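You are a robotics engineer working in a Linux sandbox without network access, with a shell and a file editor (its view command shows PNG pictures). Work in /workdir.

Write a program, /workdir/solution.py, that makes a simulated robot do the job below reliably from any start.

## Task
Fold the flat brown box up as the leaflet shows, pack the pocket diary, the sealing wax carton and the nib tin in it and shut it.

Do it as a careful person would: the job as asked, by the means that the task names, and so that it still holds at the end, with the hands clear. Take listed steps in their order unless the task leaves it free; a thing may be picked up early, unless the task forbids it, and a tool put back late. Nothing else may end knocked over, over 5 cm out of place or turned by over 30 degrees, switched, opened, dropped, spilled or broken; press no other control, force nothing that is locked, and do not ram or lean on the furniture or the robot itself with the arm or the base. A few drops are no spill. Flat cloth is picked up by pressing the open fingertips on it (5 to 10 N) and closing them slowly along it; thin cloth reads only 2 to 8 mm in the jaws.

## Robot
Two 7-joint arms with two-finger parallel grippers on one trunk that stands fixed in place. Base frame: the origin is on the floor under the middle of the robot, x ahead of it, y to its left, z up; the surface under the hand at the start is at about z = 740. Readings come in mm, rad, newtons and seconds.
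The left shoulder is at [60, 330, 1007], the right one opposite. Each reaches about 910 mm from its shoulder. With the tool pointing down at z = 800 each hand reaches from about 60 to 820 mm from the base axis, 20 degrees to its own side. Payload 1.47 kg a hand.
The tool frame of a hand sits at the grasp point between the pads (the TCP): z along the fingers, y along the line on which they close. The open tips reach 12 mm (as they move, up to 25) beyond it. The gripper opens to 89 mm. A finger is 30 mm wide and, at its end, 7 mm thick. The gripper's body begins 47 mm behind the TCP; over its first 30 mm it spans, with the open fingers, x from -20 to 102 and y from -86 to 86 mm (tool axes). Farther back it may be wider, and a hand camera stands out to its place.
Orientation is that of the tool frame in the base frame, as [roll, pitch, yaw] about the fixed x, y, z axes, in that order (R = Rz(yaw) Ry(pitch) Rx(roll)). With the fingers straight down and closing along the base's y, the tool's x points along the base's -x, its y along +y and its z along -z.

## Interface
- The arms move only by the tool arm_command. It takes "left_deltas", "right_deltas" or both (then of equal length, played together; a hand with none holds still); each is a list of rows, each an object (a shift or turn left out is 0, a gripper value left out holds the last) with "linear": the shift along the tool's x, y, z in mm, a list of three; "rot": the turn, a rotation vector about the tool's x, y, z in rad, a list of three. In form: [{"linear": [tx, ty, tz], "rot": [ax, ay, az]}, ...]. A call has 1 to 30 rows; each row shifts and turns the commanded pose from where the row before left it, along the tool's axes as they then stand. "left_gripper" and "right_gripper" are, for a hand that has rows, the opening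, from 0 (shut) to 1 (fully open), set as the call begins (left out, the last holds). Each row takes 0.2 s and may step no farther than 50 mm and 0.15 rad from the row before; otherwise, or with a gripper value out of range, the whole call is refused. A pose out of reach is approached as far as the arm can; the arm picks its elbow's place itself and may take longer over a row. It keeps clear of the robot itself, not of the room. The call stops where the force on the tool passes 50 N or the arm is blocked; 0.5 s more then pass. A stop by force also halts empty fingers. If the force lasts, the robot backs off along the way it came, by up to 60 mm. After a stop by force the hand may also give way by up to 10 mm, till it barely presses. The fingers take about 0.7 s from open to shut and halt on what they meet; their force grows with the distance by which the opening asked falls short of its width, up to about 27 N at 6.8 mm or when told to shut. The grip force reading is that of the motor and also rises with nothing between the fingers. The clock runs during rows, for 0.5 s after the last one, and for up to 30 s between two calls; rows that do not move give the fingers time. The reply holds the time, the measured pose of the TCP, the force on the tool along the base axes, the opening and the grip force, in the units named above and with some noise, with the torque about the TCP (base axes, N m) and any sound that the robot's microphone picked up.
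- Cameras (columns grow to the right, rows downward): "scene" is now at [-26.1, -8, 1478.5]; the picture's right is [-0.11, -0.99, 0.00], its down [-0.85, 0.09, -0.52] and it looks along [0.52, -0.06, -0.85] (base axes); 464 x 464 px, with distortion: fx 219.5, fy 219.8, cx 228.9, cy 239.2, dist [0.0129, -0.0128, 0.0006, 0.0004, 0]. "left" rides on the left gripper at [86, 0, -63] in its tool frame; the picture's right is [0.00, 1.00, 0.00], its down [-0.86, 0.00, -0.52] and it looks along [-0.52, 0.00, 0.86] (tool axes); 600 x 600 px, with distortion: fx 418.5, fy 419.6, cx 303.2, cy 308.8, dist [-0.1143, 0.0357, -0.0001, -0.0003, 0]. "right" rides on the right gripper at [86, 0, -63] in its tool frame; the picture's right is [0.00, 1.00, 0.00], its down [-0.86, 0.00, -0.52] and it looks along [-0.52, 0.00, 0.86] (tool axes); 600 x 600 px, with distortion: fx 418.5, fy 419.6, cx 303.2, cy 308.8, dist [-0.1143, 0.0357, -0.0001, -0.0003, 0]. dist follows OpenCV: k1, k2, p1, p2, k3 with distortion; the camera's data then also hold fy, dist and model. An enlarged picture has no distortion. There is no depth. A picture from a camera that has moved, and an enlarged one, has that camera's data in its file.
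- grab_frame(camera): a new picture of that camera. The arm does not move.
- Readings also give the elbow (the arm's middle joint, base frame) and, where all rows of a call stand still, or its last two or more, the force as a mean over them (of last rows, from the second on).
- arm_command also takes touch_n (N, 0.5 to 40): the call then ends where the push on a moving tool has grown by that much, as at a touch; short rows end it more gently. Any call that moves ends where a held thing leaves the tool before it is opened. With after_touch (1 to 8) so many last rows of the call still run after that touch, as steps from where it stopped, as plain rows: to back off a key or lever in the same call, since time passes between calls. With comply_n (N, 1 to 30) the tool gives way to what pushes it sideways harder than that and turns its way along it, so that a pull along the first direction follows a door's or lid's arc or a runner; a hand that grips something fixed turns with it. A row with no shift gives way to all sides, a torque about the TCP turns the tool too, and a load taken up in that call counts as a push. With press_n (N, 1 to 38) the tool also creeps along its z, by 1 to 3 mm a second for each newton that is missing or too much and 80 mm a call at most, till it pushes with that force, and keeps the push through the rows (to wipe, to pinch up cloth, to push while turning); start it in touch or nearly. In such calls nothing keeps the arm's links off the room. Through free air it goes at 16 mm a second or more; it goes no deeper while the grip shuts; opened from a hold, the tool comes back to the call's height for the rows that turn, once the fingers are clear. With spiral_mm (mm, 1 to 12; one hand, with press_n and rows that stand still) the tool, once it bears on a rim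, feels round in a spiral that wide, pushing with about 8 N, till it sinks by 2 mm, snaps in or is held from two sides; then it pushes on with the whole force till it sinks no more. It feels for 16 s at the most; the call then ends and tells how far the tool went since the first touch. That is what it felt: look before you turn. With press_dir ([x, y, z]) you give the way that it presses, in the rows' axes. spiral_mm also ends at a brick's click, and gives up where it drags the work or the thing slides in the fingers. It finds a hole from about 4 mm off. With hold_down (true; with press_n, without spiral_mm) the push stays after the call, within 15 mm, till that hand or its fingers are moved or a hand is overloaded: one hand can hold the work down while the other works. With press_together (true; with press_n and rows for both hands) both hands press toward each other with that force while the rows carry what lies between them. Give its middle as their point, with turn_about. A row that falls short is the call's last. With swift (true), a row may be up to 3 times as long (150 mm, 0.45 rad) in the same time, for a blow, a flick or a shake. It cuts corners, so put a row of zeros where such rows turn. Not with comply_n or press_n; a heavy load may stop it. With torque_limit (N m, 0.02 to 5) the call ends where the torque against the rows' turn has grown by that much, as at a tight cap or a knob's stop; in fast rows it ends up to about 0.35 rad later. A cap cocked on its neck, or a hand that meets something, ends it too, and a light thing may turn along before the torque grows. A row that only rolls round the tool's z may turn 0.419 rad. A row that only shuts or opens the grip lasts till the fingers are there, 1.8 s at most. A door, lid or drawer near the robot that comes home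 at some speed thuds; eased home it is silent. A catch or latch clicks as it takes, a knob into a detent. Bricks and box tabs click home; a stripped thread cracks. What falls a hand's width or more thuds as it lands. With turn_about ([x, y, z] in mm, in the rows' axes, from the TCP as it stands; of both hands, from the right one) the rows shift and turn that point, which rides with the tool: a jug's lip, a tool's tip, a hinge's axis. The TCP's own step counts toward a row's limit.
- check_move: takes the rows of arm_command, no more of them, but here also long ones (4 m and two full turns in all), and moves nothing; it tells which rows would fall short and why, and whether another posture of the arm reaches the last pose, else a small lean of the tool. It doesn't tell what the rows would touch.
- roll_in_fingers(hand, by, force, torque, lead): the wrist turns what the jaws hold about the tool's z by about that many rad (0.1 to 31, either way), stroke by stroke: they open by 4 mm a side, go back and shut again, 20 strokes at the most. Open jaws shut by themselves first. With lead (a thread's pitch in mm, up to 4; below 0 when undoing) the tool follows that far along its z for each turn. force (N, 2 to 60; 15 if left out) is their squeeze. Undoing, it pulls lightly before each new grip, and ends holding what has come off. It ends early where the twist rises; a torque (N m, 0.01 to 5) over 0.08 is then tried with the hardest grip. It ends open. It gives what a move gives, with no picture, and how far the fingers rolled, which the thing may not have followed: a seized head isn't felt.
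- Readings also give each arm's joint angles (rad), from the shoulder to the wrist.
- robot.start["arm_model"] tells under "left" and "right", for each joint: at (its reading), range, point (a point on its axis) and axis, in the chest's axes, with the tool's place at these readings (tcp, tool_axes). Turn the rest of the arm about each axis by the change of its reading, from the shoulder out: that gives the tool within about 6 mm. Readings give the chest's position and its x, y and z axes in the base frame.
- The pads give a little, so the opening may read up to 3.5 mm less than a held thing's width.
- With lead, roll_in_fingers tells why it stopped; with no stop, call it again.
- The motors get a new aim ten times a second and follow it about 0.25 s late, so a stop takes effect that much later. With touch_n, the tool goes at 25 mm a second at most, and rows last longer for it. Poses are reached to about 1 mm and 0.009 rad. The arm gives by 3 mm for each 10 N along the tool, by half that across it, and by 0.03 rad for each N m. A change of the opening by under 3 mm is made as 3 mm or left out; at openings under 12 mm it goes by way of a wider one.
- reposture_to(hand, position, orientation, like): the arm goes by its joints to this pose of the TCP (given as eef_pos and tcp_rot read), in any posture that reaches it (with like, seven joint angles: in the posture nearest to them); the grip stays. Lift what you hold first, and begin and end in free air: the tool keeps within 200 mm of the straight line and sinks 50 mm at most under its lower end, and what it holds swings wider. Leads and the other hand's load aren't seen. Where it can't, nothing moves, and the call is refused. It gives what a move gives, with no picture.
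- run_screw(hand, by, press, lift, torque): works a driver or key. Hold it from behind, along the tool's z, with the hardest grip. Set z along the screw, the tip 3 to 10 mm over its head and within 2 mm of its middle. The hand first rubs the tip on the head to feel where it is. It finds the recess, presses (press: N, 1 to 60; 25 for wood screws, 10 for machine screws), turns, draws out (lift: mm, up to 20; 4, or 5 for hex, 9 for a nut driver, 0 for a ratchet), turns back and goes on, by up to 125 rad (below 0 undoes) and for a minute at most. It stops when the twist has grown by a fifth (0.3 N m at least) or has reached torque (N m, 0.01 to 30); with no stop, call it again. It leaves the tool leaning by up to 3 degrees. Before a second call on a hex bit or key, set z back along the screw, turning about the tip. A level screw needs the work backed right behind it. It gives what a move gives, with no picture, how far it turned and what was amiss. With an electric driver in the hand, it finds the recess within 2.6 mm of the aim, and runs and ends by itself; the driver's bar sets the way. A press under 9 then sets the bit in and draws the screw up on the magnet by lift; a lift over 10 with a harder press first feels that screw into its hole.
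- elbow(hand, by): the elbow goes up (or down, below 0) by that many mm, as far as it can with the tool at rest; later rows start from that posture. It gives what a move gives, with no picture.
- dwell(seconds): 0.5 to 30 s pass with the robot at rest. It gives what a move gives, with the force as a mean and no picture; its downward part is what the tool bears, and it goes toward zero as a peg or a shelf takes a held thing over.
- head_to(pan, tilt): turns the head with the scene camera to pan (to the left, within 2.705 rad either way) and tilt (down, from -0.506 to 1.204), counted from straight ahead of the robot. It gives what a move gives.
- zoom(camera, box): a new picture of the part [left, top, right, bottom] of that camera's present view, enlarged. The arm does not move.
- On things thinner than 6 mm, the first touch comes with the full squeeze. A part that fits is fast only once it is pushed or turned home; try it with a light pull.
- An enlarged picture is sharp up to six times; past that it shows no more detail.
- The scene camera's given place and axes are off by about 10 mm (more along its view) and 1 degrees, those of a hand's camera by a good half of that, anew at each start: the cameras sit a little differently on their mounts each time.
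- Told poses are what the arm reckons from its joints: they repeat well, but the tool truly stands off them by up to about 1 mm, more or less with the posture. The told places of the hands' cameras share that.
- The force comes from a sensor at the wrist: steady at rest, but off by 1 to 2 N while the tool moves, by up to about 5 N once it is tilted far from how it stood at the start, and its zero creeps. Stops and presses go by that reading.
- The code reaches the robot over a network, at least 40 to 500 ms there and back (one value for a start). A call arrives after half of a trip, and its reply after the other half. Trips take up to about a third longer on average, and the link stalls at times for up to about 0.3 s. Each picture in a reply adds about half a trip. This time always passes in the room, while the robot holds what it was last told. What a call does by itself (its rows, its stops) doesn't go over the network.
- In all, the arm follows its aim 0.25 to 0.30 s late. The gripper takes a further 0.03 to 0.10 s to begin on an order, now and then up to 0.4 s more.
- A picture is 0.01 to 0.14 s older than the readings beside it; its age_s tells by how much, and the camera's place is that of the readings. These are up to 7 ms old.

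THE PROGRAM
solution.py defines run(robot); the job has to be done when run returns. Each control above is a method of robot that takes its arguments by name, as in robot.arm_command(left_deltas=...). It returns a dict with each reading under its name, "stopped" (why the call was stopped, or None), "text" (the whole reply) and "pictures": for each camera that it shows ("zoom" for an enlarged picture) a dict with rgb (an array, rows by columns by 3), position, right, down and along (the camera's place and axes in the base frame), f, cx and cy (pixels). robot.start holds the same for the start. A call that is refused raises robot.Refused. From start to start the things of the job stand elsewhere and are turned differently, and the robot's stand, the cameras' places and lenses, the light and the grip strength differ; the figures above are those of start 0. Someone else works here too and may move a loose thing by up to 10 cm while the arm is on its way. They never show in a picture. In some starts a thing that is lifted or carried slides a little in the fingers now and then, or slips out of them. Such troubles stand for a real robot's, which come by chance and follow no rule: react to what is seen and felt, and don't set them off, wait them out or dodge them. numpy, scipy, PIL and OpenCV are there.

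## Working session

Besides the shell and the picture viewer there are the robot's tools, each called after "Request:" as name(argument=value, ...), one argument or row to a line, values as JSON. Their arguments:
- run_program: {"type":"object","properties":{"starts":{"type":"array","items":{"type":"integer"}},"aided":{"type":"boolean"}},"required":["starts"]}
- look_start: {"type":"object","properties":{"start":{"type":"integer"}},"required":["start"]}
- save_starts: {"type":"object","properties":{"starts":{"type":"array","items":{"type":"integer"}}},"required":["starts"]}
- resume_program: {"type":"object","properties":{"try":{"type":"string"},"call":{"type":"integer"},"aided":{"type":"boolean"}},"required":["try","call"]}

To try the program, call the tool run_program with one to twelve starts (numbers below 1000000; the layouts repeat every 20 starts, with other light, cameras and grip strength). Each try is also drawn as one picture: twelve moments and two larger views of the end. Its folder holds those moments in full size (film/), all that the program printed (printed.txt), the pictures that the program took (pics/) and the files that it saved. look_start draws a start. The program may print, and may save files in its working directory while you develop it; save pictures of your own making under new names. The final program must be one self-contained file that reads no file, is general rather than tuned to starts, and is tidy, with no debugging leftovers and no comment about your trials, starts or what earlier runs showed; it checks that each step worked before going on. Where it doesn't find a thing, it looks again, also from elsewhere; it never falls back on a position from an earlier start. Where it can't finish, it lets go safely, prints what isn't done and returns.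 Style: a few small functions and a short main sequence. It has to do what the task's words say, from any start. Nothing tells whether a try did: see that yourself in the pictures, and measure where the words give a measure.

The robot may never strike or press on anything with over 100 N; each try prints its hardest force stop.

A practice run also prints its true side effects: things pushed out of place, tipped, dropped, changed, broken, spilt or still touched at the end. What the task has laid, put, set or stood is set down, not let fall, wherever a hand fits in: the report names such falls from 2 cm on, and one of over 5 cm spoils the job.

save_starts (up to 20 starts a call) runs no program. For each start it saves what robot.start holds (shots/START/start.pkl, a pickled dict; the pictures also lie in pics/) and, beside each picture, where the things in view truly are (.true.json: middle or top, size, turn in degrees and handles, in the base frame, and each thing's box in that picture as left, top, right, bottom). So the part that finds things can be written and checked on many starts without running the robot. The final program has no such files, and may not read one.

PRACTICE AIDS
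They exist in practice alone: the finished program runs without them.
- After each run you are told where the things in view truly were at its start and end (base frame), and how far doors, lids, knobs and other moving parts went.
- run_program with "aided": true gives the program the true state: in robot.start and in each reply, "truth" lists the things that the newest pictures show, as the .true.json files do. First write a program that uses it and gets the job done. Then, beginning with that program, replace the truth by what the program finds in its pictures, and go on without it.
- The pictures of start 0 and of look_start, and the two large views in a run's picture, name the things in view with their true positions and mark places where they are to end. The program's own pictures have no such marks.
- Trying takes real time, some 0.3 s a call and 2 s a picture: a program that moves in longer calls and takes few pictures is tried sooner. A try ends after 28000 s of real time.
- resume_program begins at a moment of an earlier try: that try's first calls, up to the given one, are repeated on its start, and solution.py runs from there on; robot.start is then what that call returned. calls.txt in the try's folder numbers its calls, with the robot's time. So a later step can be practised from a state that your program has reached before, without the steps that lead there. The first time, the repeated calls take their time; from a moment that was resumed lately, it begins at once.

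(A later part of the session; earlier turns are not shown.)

View /workdir/pics/scenes0.png

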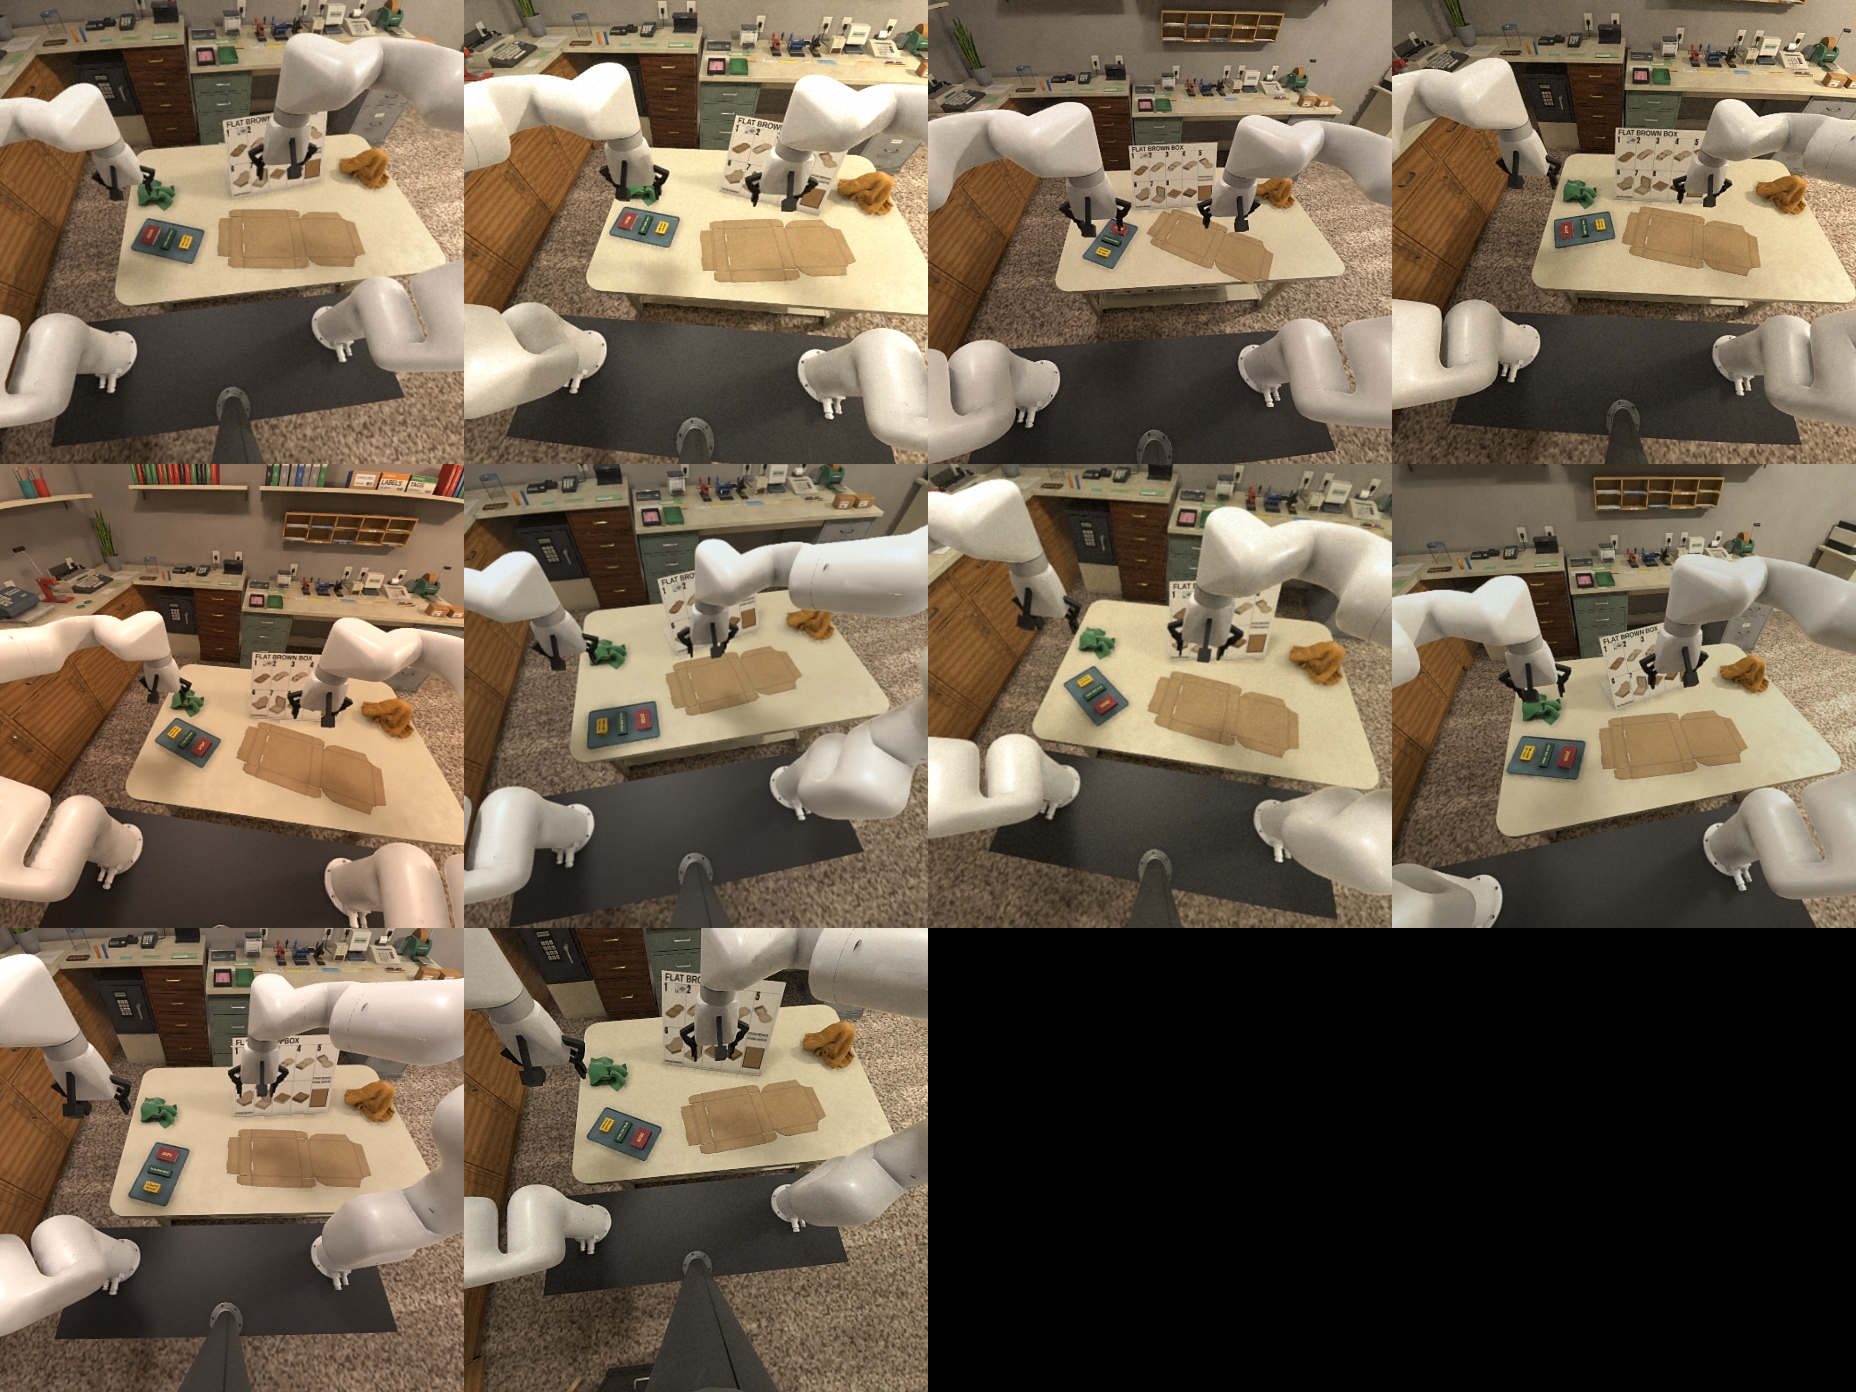

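View /workdir/pics/scenes1.png

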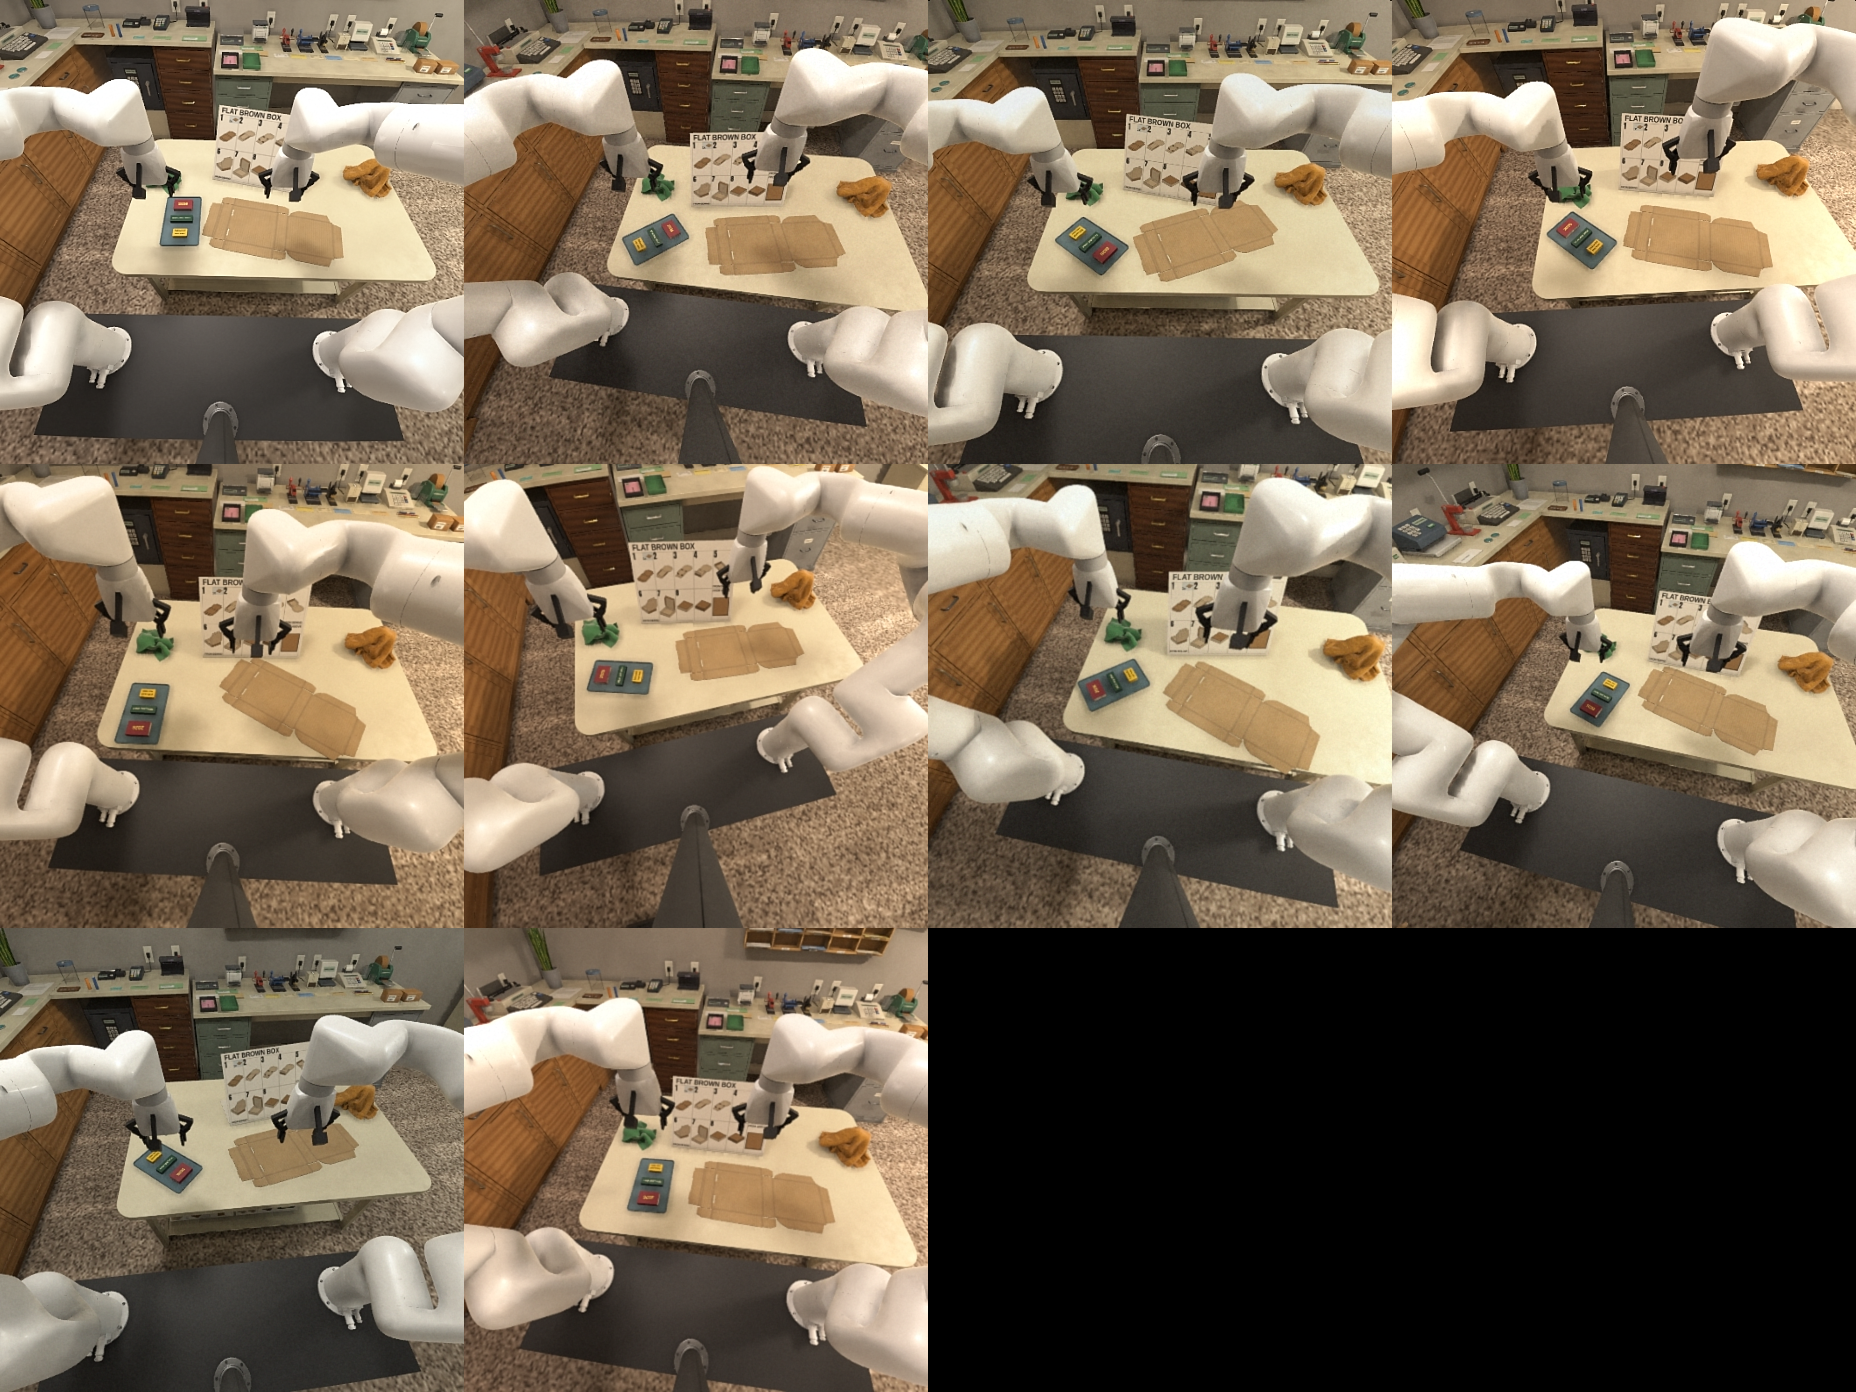

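```bash
cd /workdir; cat > base.py <<'E'
import numpy as np, cv2, pickle, json
from scipy.spatial.transform import Rotation as Rot
from PIL import Image

def unit(v):
    v=np.asarray(v,float); return v/np.linalg.norm(v)
def frame(z,x):
    z=unit(z); x=np.asarray(x,float); x=unit(x-z*(x@z)); return np.column_stack([x,np.cross(z,x),z])
class Bot:
    def __init__(s,robot):
        s.r=robot; s.last=robot.start
        s.cmd={h:s.meas(h) for h in('left','right')}
    def meas(s,h):
        return np.array(s.last[h+'_eef_pos'],float),Rot.from_euler('xyz',s.last[h+'_tcp_rot']).as_matrix()
    def rows(s,h,path,step=40,turn=0.14):
        p,R=s.cmd[h]; out=[]
        for q,Q in path:
            q=np.asarray(q,float)
            rv=Rot.from_matrix(R.T@Q).as_rotvec()
            n=int(max(1,np.ceil(np.linalg.norm(q-p)/step),np.ceil(np.linalg.norm(rv)/turn)))
            d=(q-p)/n; dR=Rot.from_rotvec(rv/n).as_matrix()
            for i in range(n):
                out.append({'linear':(R.T@d).tolist(),'rot':(rv/n).tolist()}); R=R@dR
            p,R=q,Q
        return out,(p,R)
    def go(s,h,path,grip=None,step=40,**kw):
        rows,end=s.rows(h,path,step)
        for i in range(0,len(rows),30):
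            a={h+'_deltas':rows[i:i+30]}
            if grip is not None: a[h+'_gripper']=grip
            s.last=s.r.arm_command(**a,**kw)
            if s.last['stopped']:
                print('STOP',s.last['stopped']); s.cmd[h]=s.meas(h); return s.last
        s.cmd[h]=end
        return s.last
E
cat > body.py <<'E'
def run(robot):
    b=Bot(robot)
    D=frame([0,0,-1],[-1,0,0])
    r=b.go('right',[([350,-450,1050],D)])
    print(r['text']); print(r.keys(), list(r['pictures'].keys()))
    r=robot.zoom(camera='scene',box=[215,105,335,205])
    print(r['text'])
    print({k:v for k,v in r['pictures']['zoom'].items() if k!='rgb'}, r['pictures']['zoom']['rgb'].shape)
    r=robot.zoom(camera='scene',box=[210,160,370,320])
    # camera straight down over the box
    c,s=np.cos(0.546),np.sin(0.546)
    Q=frame([-s,0,-c],[-c,0,s])
    r=b.go('right',[([400,-195,950],Q)])
    r=robot.grab_frame(camera='right')
    print(r['text'])
    print(json.dumps(r.get('truth')))
    r=b.go('right',[([370,-430,950],Q)])
    r=robot.grab_frame(camera='right')
    print(json.dumps(r.get('truth')))
    Q=frame([0.6,0,-1],[-1,0,0])
    r=b.go('right',[([480,-195,950],Q)])
    r=robot.grab_frame(camera='right')
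    r=robot.zoom(camera='right',box=[50,50,550,550])
E
cat base.py body.py > solution.py
```

```text
(no output)
```

Request:
run_program(
  starts=[0],
  aided=true,
)

```text
start 0: the program ran to its end; ended at 15 s after 10 calls; force stops 0; side effects: none; picture: runs/002_start0/film.png
truly, at the start (base frame, mm): flat brown box middle [409.0, -195.0, 741.0], turned 173.0 degrees; pocket diary middle [463.0, 251.0, 752.0], turned -21.0 degrees; flat brown box inside top [409.0, -197.0, 743.0], turned 173.0 degrees; sealing wax carton middle [436.0, 181.0, 752.0], turned -21.0 degrees; nib tin middle [411.0, 117.0, 752.0], turned -21.0 degrees; order tray middle [437.0, 184.0, 745.0], turned -21.0 degrees; green cloth middle [673.0, 250.0, 761.0], its own corners [[708.0, 166.0, 763.0], [581.0, 206.0, 743.0], [641.0, 226.0, 783.0], [766.0, 237.0, 741.0]], 30% lying open; flat brown box left side middle [522.0, -210.0, 741.0], turned to 0.0 degrees (shut 90.0, open 0.0); flat brown box front wall middle [424.0, -78.0, 741.0], turned to -0.0 degrees (shut 90.0, open 0.0); flat brown box right side middle [297.0, -181.0, 741.0], turned to 0.0 degrees (shut 90.0, open 0.0); flat brown box back wall middle [394.0, -313.0, 741.0], turned to -0.0 degrees (shut 90.0, open 0.0); flat brown box wall top middle [428.0, -53.0, 741.0], turned to 0.0 degrees (shut 90.0, open 0.0); flat brown box left front ear middle [537.0, -90.0, 741.0], turned to -0.0 degrees (shut 90.0, open 0.0); flat brown box inner wall middle [431.0, -29.0, 741.0], turned to 0.0 degrees (shut 90.0, open 0.0); flat brown box left back ear middle [506.0, -326.0, 741.0], turned to 0.0 degrees (shut 90.0, open 0.0); flat brown box right front ear middle [313.0, -62.0, 741.0], turned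 to -0.0 degrees (shut 90.0, open 0.0)
truly, at the end (base frame, mm): flat brown box middle [409.0, -195.0, 741.0], turned 173.0 degrees; pocket diary middle [463.0, 251.0, 752.0], turned -21.0 degrees; flat brown box inside top [409.0, -197.0, 743.0], turned 173.0 degrees; sealing wax carton middle [436.0, 181.0, 752.0], turned -21.0 degrees; nib tin middle [411.0, 117.0, 752.0], turned -21.0 degrees; flat brown box left side middle [522.0, -210.0, 741.0], turned to 0.0 degrees (shut 90.0, open 0.0); flat brown box left front ear middle [537.0, -90.0, 741.0], turned to -0.0 degrees (shut 90.0, open 0.0); order tray middle [437.0, 184.0, 745.0], turned -21.0 degrees; flat brown box front wall middle [424.0, -78.0, 741.0], turned to -0.0 degrees (shut 90.0, open 0.0); flat brown box left back ear middle [506.0, -326.0, 741.0], turned to 0.0 degrees (shut 90.0, open 0.0); flat brown box back wall middle [394.0, -313.0, 741.0], turned to -0.0 degrees (shut 90.0, open 0.0); flat brown box wall top middle [428.0, -53.0, 741.0], turned to 0.0 degrees (shut 90.0, open 0.0); flat brown box inner wall middle [431.0, -29.0, 741.0], turned to 0.0 degrees (shut 90.0, open 0.0); flat brown box right side middle [297.0, -181.0, 741.0], turned to 0.0 degrees (shut 90.0, open 0.0); green cloth middle [673.0, 250.0, 761.0], its own corners [[708.0, 166.0, 763.0], [581.0, 206.0, 743.0], [641.0, 226.0, 783.0], [766.0, 237.0, 741.0]], 30% lying open; leaflet middle [736.0, -281.0, 873.0], turned -82.0 degrees
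truly, parts that move: flat brown box left side turns from 90 (shut) to 0 (open) degrees: 0 at the start, 0 to 0 on the way, 0 at the end; flat brown box front wall turns from 90 (shut) to 0 (open) degrees: -0 at the start, -0 to -0 on the way, -0 at the end; flat brown box right side turns from 90 (shut) to 0 (open) degrees: 0 at the start, 0 to 0 on the way, 0 at the end; flat brown box back wall turns from 90 (shut) to 0 (open) degrees: -0 at the start, -0 to -0 on the way, -0 at the end; flat brown box wall top turns from 90 (shut) to 0 (open) degrees: 0 at the start, 0 to 0 on the way, 0 at the end; flat brown box left front ear turns from 90 (shut) to 0 (open) degrees: -0 at the start, -0 to -0 on the way, -0 at the end; flat brown box inner wall turns from 90 (shut) to 0 (open) degrees: 0 at the start, 0 to 0 on the way, 0 at the end; flat brown box left back ear turns from 90 (shut) to 0 (open) degrees: 0 at the start, 0 to 0 on the way, 0 at the end
744.0, 761.0]}, {"name": "nib tin", "centre": [411.0, 117.0, 752.0], "size": [56.0, 36.0, 17.0], "yaw": -21.0, "tilt": 0, "foot_top_z": [744.0, 761.0]}, {"name": "flat brown box lid", "centre": [380.0, -425.0, 741.0], "moves": "turns", "axis": [-0.99, 0.13, 0.0], "pivot": [392.0, -334.0, 741.0], "now": 0.0, "shut_open": [90.0, 0.0]}, {"name": "flat brown box right lid wing", "centre": [277.0, -414.0, 741.0], "handles": [[265.0, -423.0, 741.0]], "moves": "turns", "axis": [0.13, 0.99, 0.0], "pivot": [294.0, -414.0, 741.0], "now": 0.0, "shut_open": [90.0, 0.0]}, {"name": "flat brown box lid flap", "centre": [366.0, -532.0, 741.0], "handles": [[365.0, -542.0, 741.0]], "moves": "turns", "axis": [-0.99, 0.13, 0.0], "pivot": [368.0, -515.0, 741.0], "now": 0.0, "shut_open": [90.0, 0.0]}, {"name": "flat brown box left lid wing",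 "centre": [482.0, -441.0, 741.0], "handles": [[492.0, -451.0, 741.0]], "moves": "turns", "axis": [-0.13, -0.99, 0.0], "pivot": [466.0, -436.0, 741.0], "now": 0.0, "shut_open": [90.0, 0.0]}, {"name": "flat brown box back wall", "centre": [394.0, -313.0, 741.0], "moves": "turns", "axis": [-0.99, 0.13, 0.0], "pivot": [397.0, -291.0, 741.0], "now": -0.0, "shut_open": [90.0, 0.0]}, {"name": "order tray", "centre": [437.0, 184.0, 745.0], "size": [150.0, 250.0, 10.0], "yaw": -21.0, "tilt": 0, "foot_top_z": [740.0, 750.0]}, {"name": "flat brown box right back ear", "centre": [282.0, -298.0, 741.0], "handles": [[284.0, -316.0, 741.0]], "moves": "turns", "axis": [-0.99, 0.13, 0.0], "pivot": [285.0, -273.0, 741.0], "now": 0.0, "shut_open": [90.0, 0.0]}, {"name": "flat brown box left back ear", "centre": [506.0, -326.0, 741.0], "handles": [[495.0, -343.0, 741.0]], "moves": "turns", "axis": [-0.99, 0.13, 0.0], "pivot": [510.0, -302.0, 741.0], "now": 0.0, "shut_open": [90.0, 0.0]}, {"name": "green cloth", "centre": [673.0, 250.0, 761.0], "corners": [[708.0, 166.0, 763.0], [767.0, 300.0, 744.0], [621.0, 315.0, 752.0], [581.0, 206.0, 743.0]], "top_z": 795.0, "own_corners": [[708.0, 166.0, 763.0], [581.0, 206.0, 743.0], [641.0, 226.0, 783.0], [766.0, 237.0, 741.0]], "lies_open": 0.3}, {"name": "flat brown box right side", "centre": [297.0, -181.0, 741.0], "moves": "turns", "axis": [0.13, 0.99, 0.0], "pivot": [319.0, -184.0, 741.0], "now": 0.0, "shut_open": [90.0, 0.0]}, {"name": "flat brown box left side", "centre": [522.0, -210.0, 741.0], "moves": "turns", "axis": [-0.13, -0.99, 0.0], "pivot": [500.0, -207.0, 741.0], "now": 0.0, "shut_open": [90.0, 0.0]}]
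```

```bash
cd /workdir; ls -R runs/002_start0; cat runs/002_start0/calls.txt; cut -c1-600 runs/002_start0/printed.txt
```

```text
runs/002_start0:
calls.txt
film
film.png
pics
printed.txt
solution.py

runs/002_start0/film:
00_0s.png
01_0s.png
02_7s.png
03_7s.png
04_7s.png
05_7s.png
06_13s.png
07_13s.png
08_13s.png
09_13s.png
10_15s.png
11_15s.png

runs/002_start0/pics:
000_left.json
000_left.png
000_right.json
000_right.png
000_scene.json
000_scene.png
002_zoom.json
002_zoom.png
003_zoom.json
003_zoom.png
006_right.json
006_right.png
008_right.json
008_right.png
011_right.json
011_right.png
012_zoom.json
012_zoom.png
1 2.9 s arm_command
2 3.3 s zoom
3 3.7 s zoom
4 7.0 s arm_command
5 7.3 s grab_frame
6 10.4 s arm_command
7 10.7 s grab_frame
8 13.4 s arm_command
9 13.8 s grab_frame
10 14.3 s zoom
t: 2.9
left_eef_pos: [478.5, 237.3, 975.2]
left_tcp_rot: [-3.141, 0.0, 3.142]
left_wrist_force: [-0.3, -0.1, -0.2]
left_moment: [0.01, -0.05, 0.0]
left_width: 88.8
left_gripper_force: 0.1
left_joint angles: [1.587, -0.473, -1.204, 2.147, -0.471, 1.216, -2.543]
left_elbow: [111.0, 446.0, 1275.9]
right_eef_pos: [350.5, -449.7, 1050.2]
right_tcp_rot: [3.141, 0.002, -3.14]
right_wrist_force: [0.0, -0.1, -0.1]
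right_moment: [0.01, 0.0, 0.0]
right_width: 88.8
right_gripper_force: 0.0
right_joint angles: [0.967, -1.065, -0.801, 2.253, -0.691, 1.738, -2.777]
right_elbow: [-44.1, -547.9, 1180.9]
right joints allow a turn about the tool's z of: [6.283, -0.873]
chest position: [0.0, 0.0, 1007.1]
chest axes: [[1.0, 0.0, 0.0], [0.0, 1.0, 0.0], [0.0, 0.0, 1.0]]
head pan, tilt: [-0.106, 1.021]
dict_keys(['stopped', 'text', 't', 'left_eef_pos', 'left_tcp_rot', 'left_wrist_force', 'left_moment', 'left_width', 'left_gripper_force', 'left_joint angles', 'left_elbow', 'right_eef_pos', 'right_tcp_rot', 'right_wrist_force', 'right_moment', 'right_width', 'right_gripper_force', 'right_joint angles', 'right_elbow', "right joints allow a turn about the tool's z of", 'chest position', 'chest axes', 'head pan, tilt', 'truth', 'pictures']) []
3.88 times; it has an f, cx and cy of its own
{'position': array([ -26.1,   -8. , 1478.5]), 'right': array([-0.1058, -0.9944,  0.    ]), 'down': array([-0.8474,  0.0902, -0.5232]), 'along': array([ 0.5202, -0.0554, -0.8522]), 'f': 850.8, 'cx': 54.0, 'cy': 557.1, 'age_s': 0.037} (464, 464, 3)
taken
[{"name": "flat brown box", "centre": [409.0, -195.0, 741.0], "size": [183.0, 193.0, 3.0], "yaw": 173.0, "tilt": 0, "foot_top_z": [740.0, 743.0]}, {"name": "pocket diary", "centre": [463.0, 251.0, 752.0], "size": [78.0, 52.0, 17.0], "yaw": -21.0, "tilt": 0, "foot_top_z": [744.0, 761.0]}, {"name": "flat brown box inside", "top": [409.0, -197.0, 743.0], "size": [156.0, 156.0], "yaw": 173.0}, {"name": "sealing wax carton", "centre": [436.0, 181.0, 752.0], "size": [90.0, 30.0, 17.0], "yaw": -21.0, "tilt": 0, "foot_top_z": [744.0, 761.0]}, {"name": "nib tin", "centre": [411.0, 117.0, 752.0], "size"
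[{"name": "flat brown box", "centre": [409.0, -195.0, 741.0], "size": [183.0, 193.0, 3.0], "yaw": 173.0, "tilt": 0, "foot_top_z": [740.0, 743.0]}, {"name": "pocket diary", "centre": [463.0, 251.0, 752.0], "size": [78.0, 52.0, 17.0], "yaw": -21.0, "tilt": 0, "foot_top_z": [744.0, 761.0]}, {"name": "flat brown box inside", "top": [409.0, -197.0, 743.0], "size": [156.0, 156.0], "yaw": 173.0}, {"name": "sealing wax carton", "centre": [436.0, 181.0, 752.0], "size": [90.0, 30.0, 17.0], "yaw": -21.0, "tilt": 0, "foot_top_z": [744.0, 761.0]}, {"name": "nib tin", "centre": [411.0, 117.0, 752.0], "size"
```

View /workdir/runs/002_start0/pics/002_zoom.png

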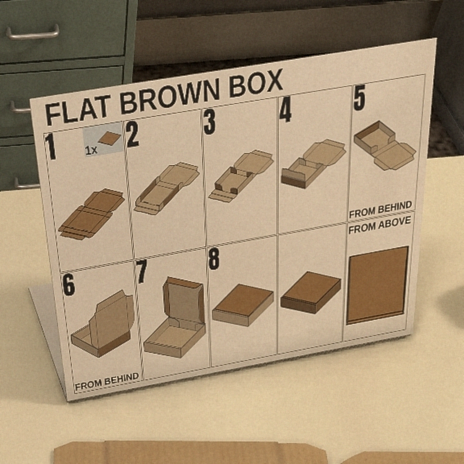

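View /workdir/runs/002_start0/pics/003_zoom.png

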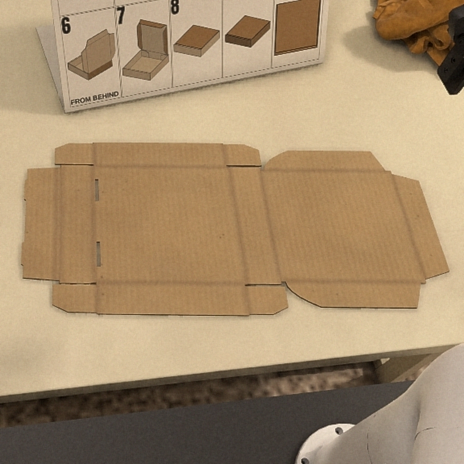

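View /workdir/runs/002_start0/pics/006_right.png

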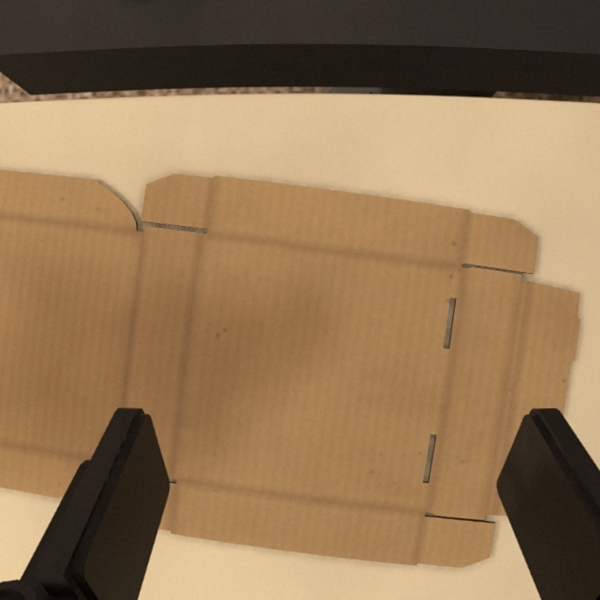

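View /workdir/runs/002_start0/pics/008_right.png

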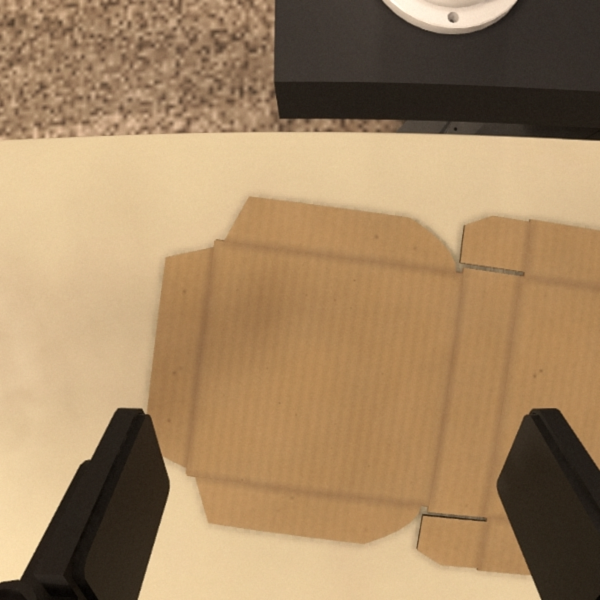

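View /workdir/runs/002_start0/pics/011_right.png

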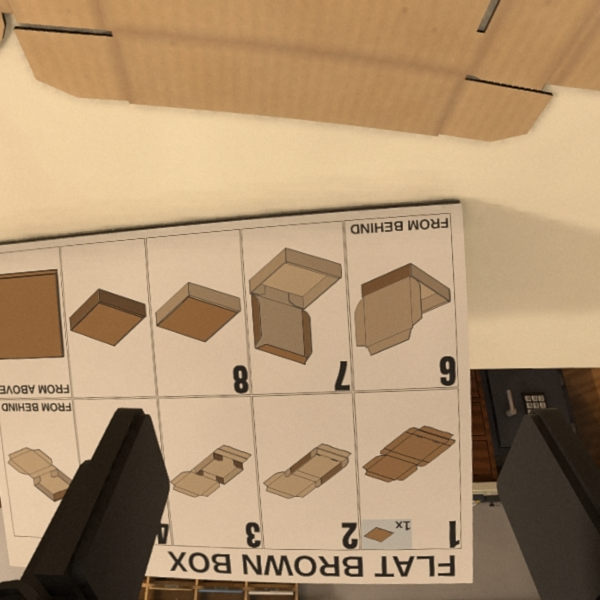

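View /workdir/runs/002_start0/film.png

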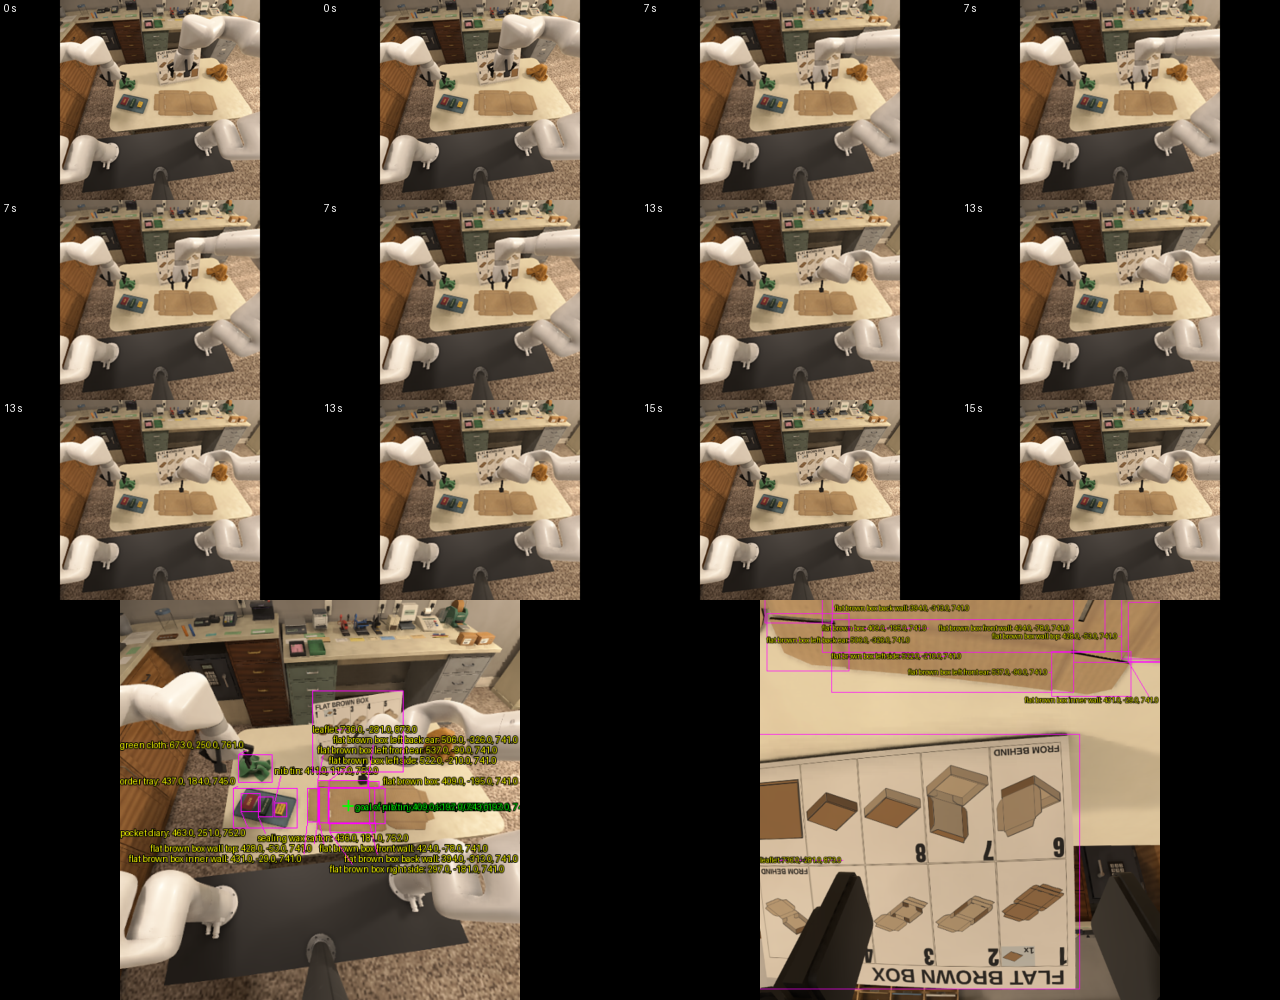

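```bash
cd /workdir; cat > body.py <<'E'
def run(robot):
    b=Bot(robot)
    Q=frame([0.6,0,-1],[-1,0,0])
    r=b.go('right',[([480,-195,950],Q)])
    for box in ([340,390,470,520],[250,400,380,530],[160,400,290,530],[340,240,470,370],[230,240,370,380],[140,250,270,380],[40,250,170,380]):
        robot.zoom(camera='right',box=box)
    r=b.go('right',[([480,-330,950],Q)])
    robot.grab_frame(camera='right')
    for box in ([160,400,290,530],[250,400,380,530],[130,240,270,380]):
        robot.zoom(camera='right',box=box)
    # gripper shape
    D=frame([0,0,-1],[-1,0,0])
    b.go('right',[([450,-150,950],D)])
    Ql=frame([0,-np.cos(.546),np.sin(.546)],[0,0,1])
    Ql=frame([0,-np.cos(.546),-np.sin(.546)],[0,0,-1])
    Ql=frame([0,-np.cos(.546),np.sin(.546)],[0,0,1])
    print(robot.check_move(left_deltas=b.rows('left',[([450,130,950],frame([0,-1,-0.2],[0,0,1]))],step=1000,turn=3)[0])['text'])
    Ql=frame([0,-1,0],[0,0,1])
    r=b.go('left',[([450,200,1000],frame([0,-1,-1],[0,-1,1])),([450,130,1000],Ql)])
    print(r['text'])
    robot.grab_frame(camera='left')
    b.go('right',[([450,-150,950],D)],grip=0)
    robot.grab_frame(camera='left')
    D2=frame([0,0,-1],[0,-1,0])
    b.go('right',[([450,-150,950],D2)])
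    robot.grab_frame(camera='left')
    b.go('right',[([450,-150,950],D2)],grip=0.5)
    robot.grab_frame(camera='left')
    b.go('right',[([450,-150,950],D2)],grip=1)
    robot.grab_frame(camera='left')
E
cat base.py body.py > solution.py
```

```text
(no output)
```

Request:
run_program(
  starts=[0],
)

```text
start 0: the program ran to its end; ended at 26 s after 25 calls; force stops 0; side effects: none; picture: runs/003_start0/film.png
truly, at the start (base frame, mm): flat brown box middle [409.0, -195.0, 741.0], turned 173.0 degrees; pocket diary middle [463.0, 251.0, 752.0], turned -21.0 degrees; flat brown box inside top [409.0, -197.0, 743.0], turned 173.0 degrees; sealing wax carton middle [436.0, 181.0, 752.0], turned -21.0 degrees; nib tin middle [411.0, 117.0, 752.0], turned -21.0 degrees; order tray middle [437.0, 184.0, 745.0], turned -21.0 degrees; green cloth middle [673.0, 250.0, 761.0], its own corners [[708.0, 166.0, 763.0], [581.0, 206.0, 743.0], [641.0, 226.0, 783.0], [766.0, 237.0, 741.0]], 30% lying open; flat brown box left side middle [522.0, -210.0, 741.0], turned to 0.0 degrees (shut 90.0, open 0.0); flat brown box front wall middle [424.0, -78.0, 741.0], turned to -0.0 degrees (shut 90.0, open 0.0); flat brown box right side middle [297.0, -181.0, 741.0], turned to 0.0 degrees (shut 90.0, open 0.0); flat brown box back wall middle [394.0, -313.0, 741.0], turned to -0.0 degrees (shut 90.0, open 0.0); flat brown box wall top middle [428.0, -53.0, 741.0], turned to 0.0 degrees (shut 90.0, open 0.0); flat brown box left front ear middle [537.0, -90.0, 741.0], turned to -0.0 degrees (shut 90.0, open 0.0); flat brown box inner wall middle [431.0, -29.0, 741.0], turned to 0.0 degrees (shut 90.0, open 0.0); flat brown box left back ear middle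 [506.0, -326.0, 741.0], turned to 0.0 degrees (shut 90.0, open 0.0); flat brown box right front ear middle [313.0, -62.0, 741.0], turned to -0.0 degrees (shut 90.0, open 0.0)
truly, at the end (base frame, mm): flat brown box middle [409.0, -195.0, 741.0], turned 173.0 degrees; pocket diary middle [463.0, 251.0, 752.0], turned -21.0 degrees; flat brown box inside top [409.0, -197.0, 743.0], turned 173.0 degrees; sealing wax carton middle [436.0, 181.0, 752.0], turned -21.0 degrees; nib tin middle [411.0, 117.0, 752.0], turned -21.0 degrees; flat brown box front wall middle [424.0, -78.0, 741.0], turned to -0.0 degrees (shut 90.0, open 0.0); flat brown box left side middle [522.0, -210.0, 741.0], turned to 0.0 degrees (shut 90.0, open 0.0); flat brown box wall top middle [428.0, -53.0, 741.0], turned to 0.0 degrees (shut 90.0, open 0.0); flat brown box left front ear middle [537.0, -90.0, 741.0], turned to -0.0 degrees (shut 90.0, open 0.0); flat brown box inner wall middle [431.0, -29.0, 741.0], turned to 0.0 degrees (shut 90.0, open 0.0); flat brown box right side middle [297.0, -181.0, 741.0], turned to 0.0 degrees (shut 90.0, open 0.0); order tray middle [437.0, 184.0, 745.0], turned -21.0 degrees; flat brown box right front ear middle [313.0, -62.0, 741.0], turned to -0.0 degrees (shut 90.0, open 0.0); flat brown box back wall middle [394.0, -313.0, 741.0], turned to -0.0 degrees (shut 90.0, open 0.0); flat brown box left back ear middle [506.0, -326.0, 741.0], turned to 0.0 degrees (shut 90.0, open 0.0); flat brown box right back ear middle [282.0, -298.0, 741.0], turned to 0.0 degrees (shut 90.0, open 0.0)
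truly, parts that move: flat brown box left side turns from 90 (shut) to 0 (open) degrees: 0 at the start, 0 to 0 on the way, 0 at the end; flat brown box front wall turns from 90 (shut) to 0 (open) degrees: -0 at the start, -0 to -0 on the way, -0 at the end; flat brown box right side turns from 90 (shut) to 0 (open) degrees: 0 at the start, 0 to 0 on the way, 0 at the end; flat brown box back wall turns from 90 (shut) to 0 (open) degrees: -0 at the start, -0 to -0 on the way, -0 at the end; flat brown box wall top turns from 90 (shut) to 0 (open) degrees: 0 at the start, 0 to 0 on the way, 0 at the end; flat brown box left front ear turns from 90 (shut) to 0 (open) degrees: -0 at the start, -0 to -0 on the way, -0 at the end; flat brown box inner wall turns from 90 (shut) to 0 (open) degrees: 0 at the start, 0 to 0 on the way, 0 at the end; flat brown box left back ear turns from 90 (shut) to 0 (open) degrees: 0 at the start, 0 to 0 on the way, 0 at the end
every row is in reach
t: 15.7
left_eef_pos: [449.5, 130.1, 999.3]
left_tcp_rot: [2.1, -1.571, -0.527]
left_wrist_force: [0.4, 0.1, -0.4]
left_moment: [-0.06, 0.01, -0.05]
left_width: 88.8
left_gripper_force: 0.1
left_joint angles: [1.609, -1.183, -1.562, 2.499, 0.63, 0.698, -2.056]
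left_elbow: [123.1, 598.9, 1117.9]
right_eef_pos: [450.4, -150.1, 950.3]
right_tcp_rot: [-3.141, 0.002, 3.14]
right_wrist_force: [0.0, 0.0, -0.2]
right_moment: [-0.01, 0.01, 0.01]
right_width: 88.8
right_gripper_force: 0.0
right_joint angles: [1.628, -0.278, -1.122, 2.208, -0.286, 1.072, -2.48]
right_elbow: [111.1, -385.9, 1295.1]
left joints allow a turn about the tool's z of: [1.92, -5.411]
chest position: [0.1, 0.0, 1007.1]
chest axes: [[1.0, -0.0001, -0.0001], [0.0001, 1.0, 0.0], [0.0001, 0.0, 1.0]]
head pan, tilt: [-0.106, 1.021]
```

```bash
cd /workdir; ls runs/003_start0/pics/*.png; cat > mont.py <<'E'
import sys
from PIL import Image, ImageDraw
out=sys.argv[1]; cols=int(sys.argv[2]); size=int(sys.argv[3]); files=sys.argv[4:]
rot=out.endswith('_r.png')
rows=(len(files)+cols-1)//cols
im=Image.new('RGB',(cols*size,rows*size))
for i,f in enumerate(files):
    a=Image.open(f).convert('RGB')
    k=size/max(a.size); a=a.resize((int(a.size[0]*k),int(a.size[1]*k)),Image.LANCZOS)
    if rot: a=a.rotate(180)
    ImageDraw.Draw(a).text((4,4),f.split('/')[-1],fill=(0,255,255))
    im.paste(a,((i%cols)*size,(i//cols)*size))
im.save(out)
E
python3 mont.py pics/leaf_r.png 4 450 runs/003_start0/pics/*zoom.png; python3 mont.py pics/grip.png 3 600 $(ls runs/003_start0/pics/*left.png | tail -5)
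```

```text
runs/003_start0/pics/000_left.png
runs/003_start0/pics/000_right.png
runs/003_start0/pics/000_scene.png
runs/003_start0/pics/002_zoom.png
runs/003_start0/pics/003_zoom.png
runs/003_start0/pics/004_zoom.png
runs/003_start0/pics/005_zoom.png
runs/003_start0/pics/006_zoom.png
runs/003_start0/pics/007_zoom.png
runs/003_start0/pics/008_zoom.png
runs/003_start0/pics/011_right.png
runs/003_start0/pics/012_zoom.png
runs/003_start0/pics/013_zoom.png
runs/003_start0/pics/014_zoom.png
runs/003_start0/pics/019_left.png
runs/003_start0/pics/021_left.png
runs/003_start0/pics/024_left.png
runs/003_start0/pics/026_left.png
runs/003_start0/pics/028_left.png
```

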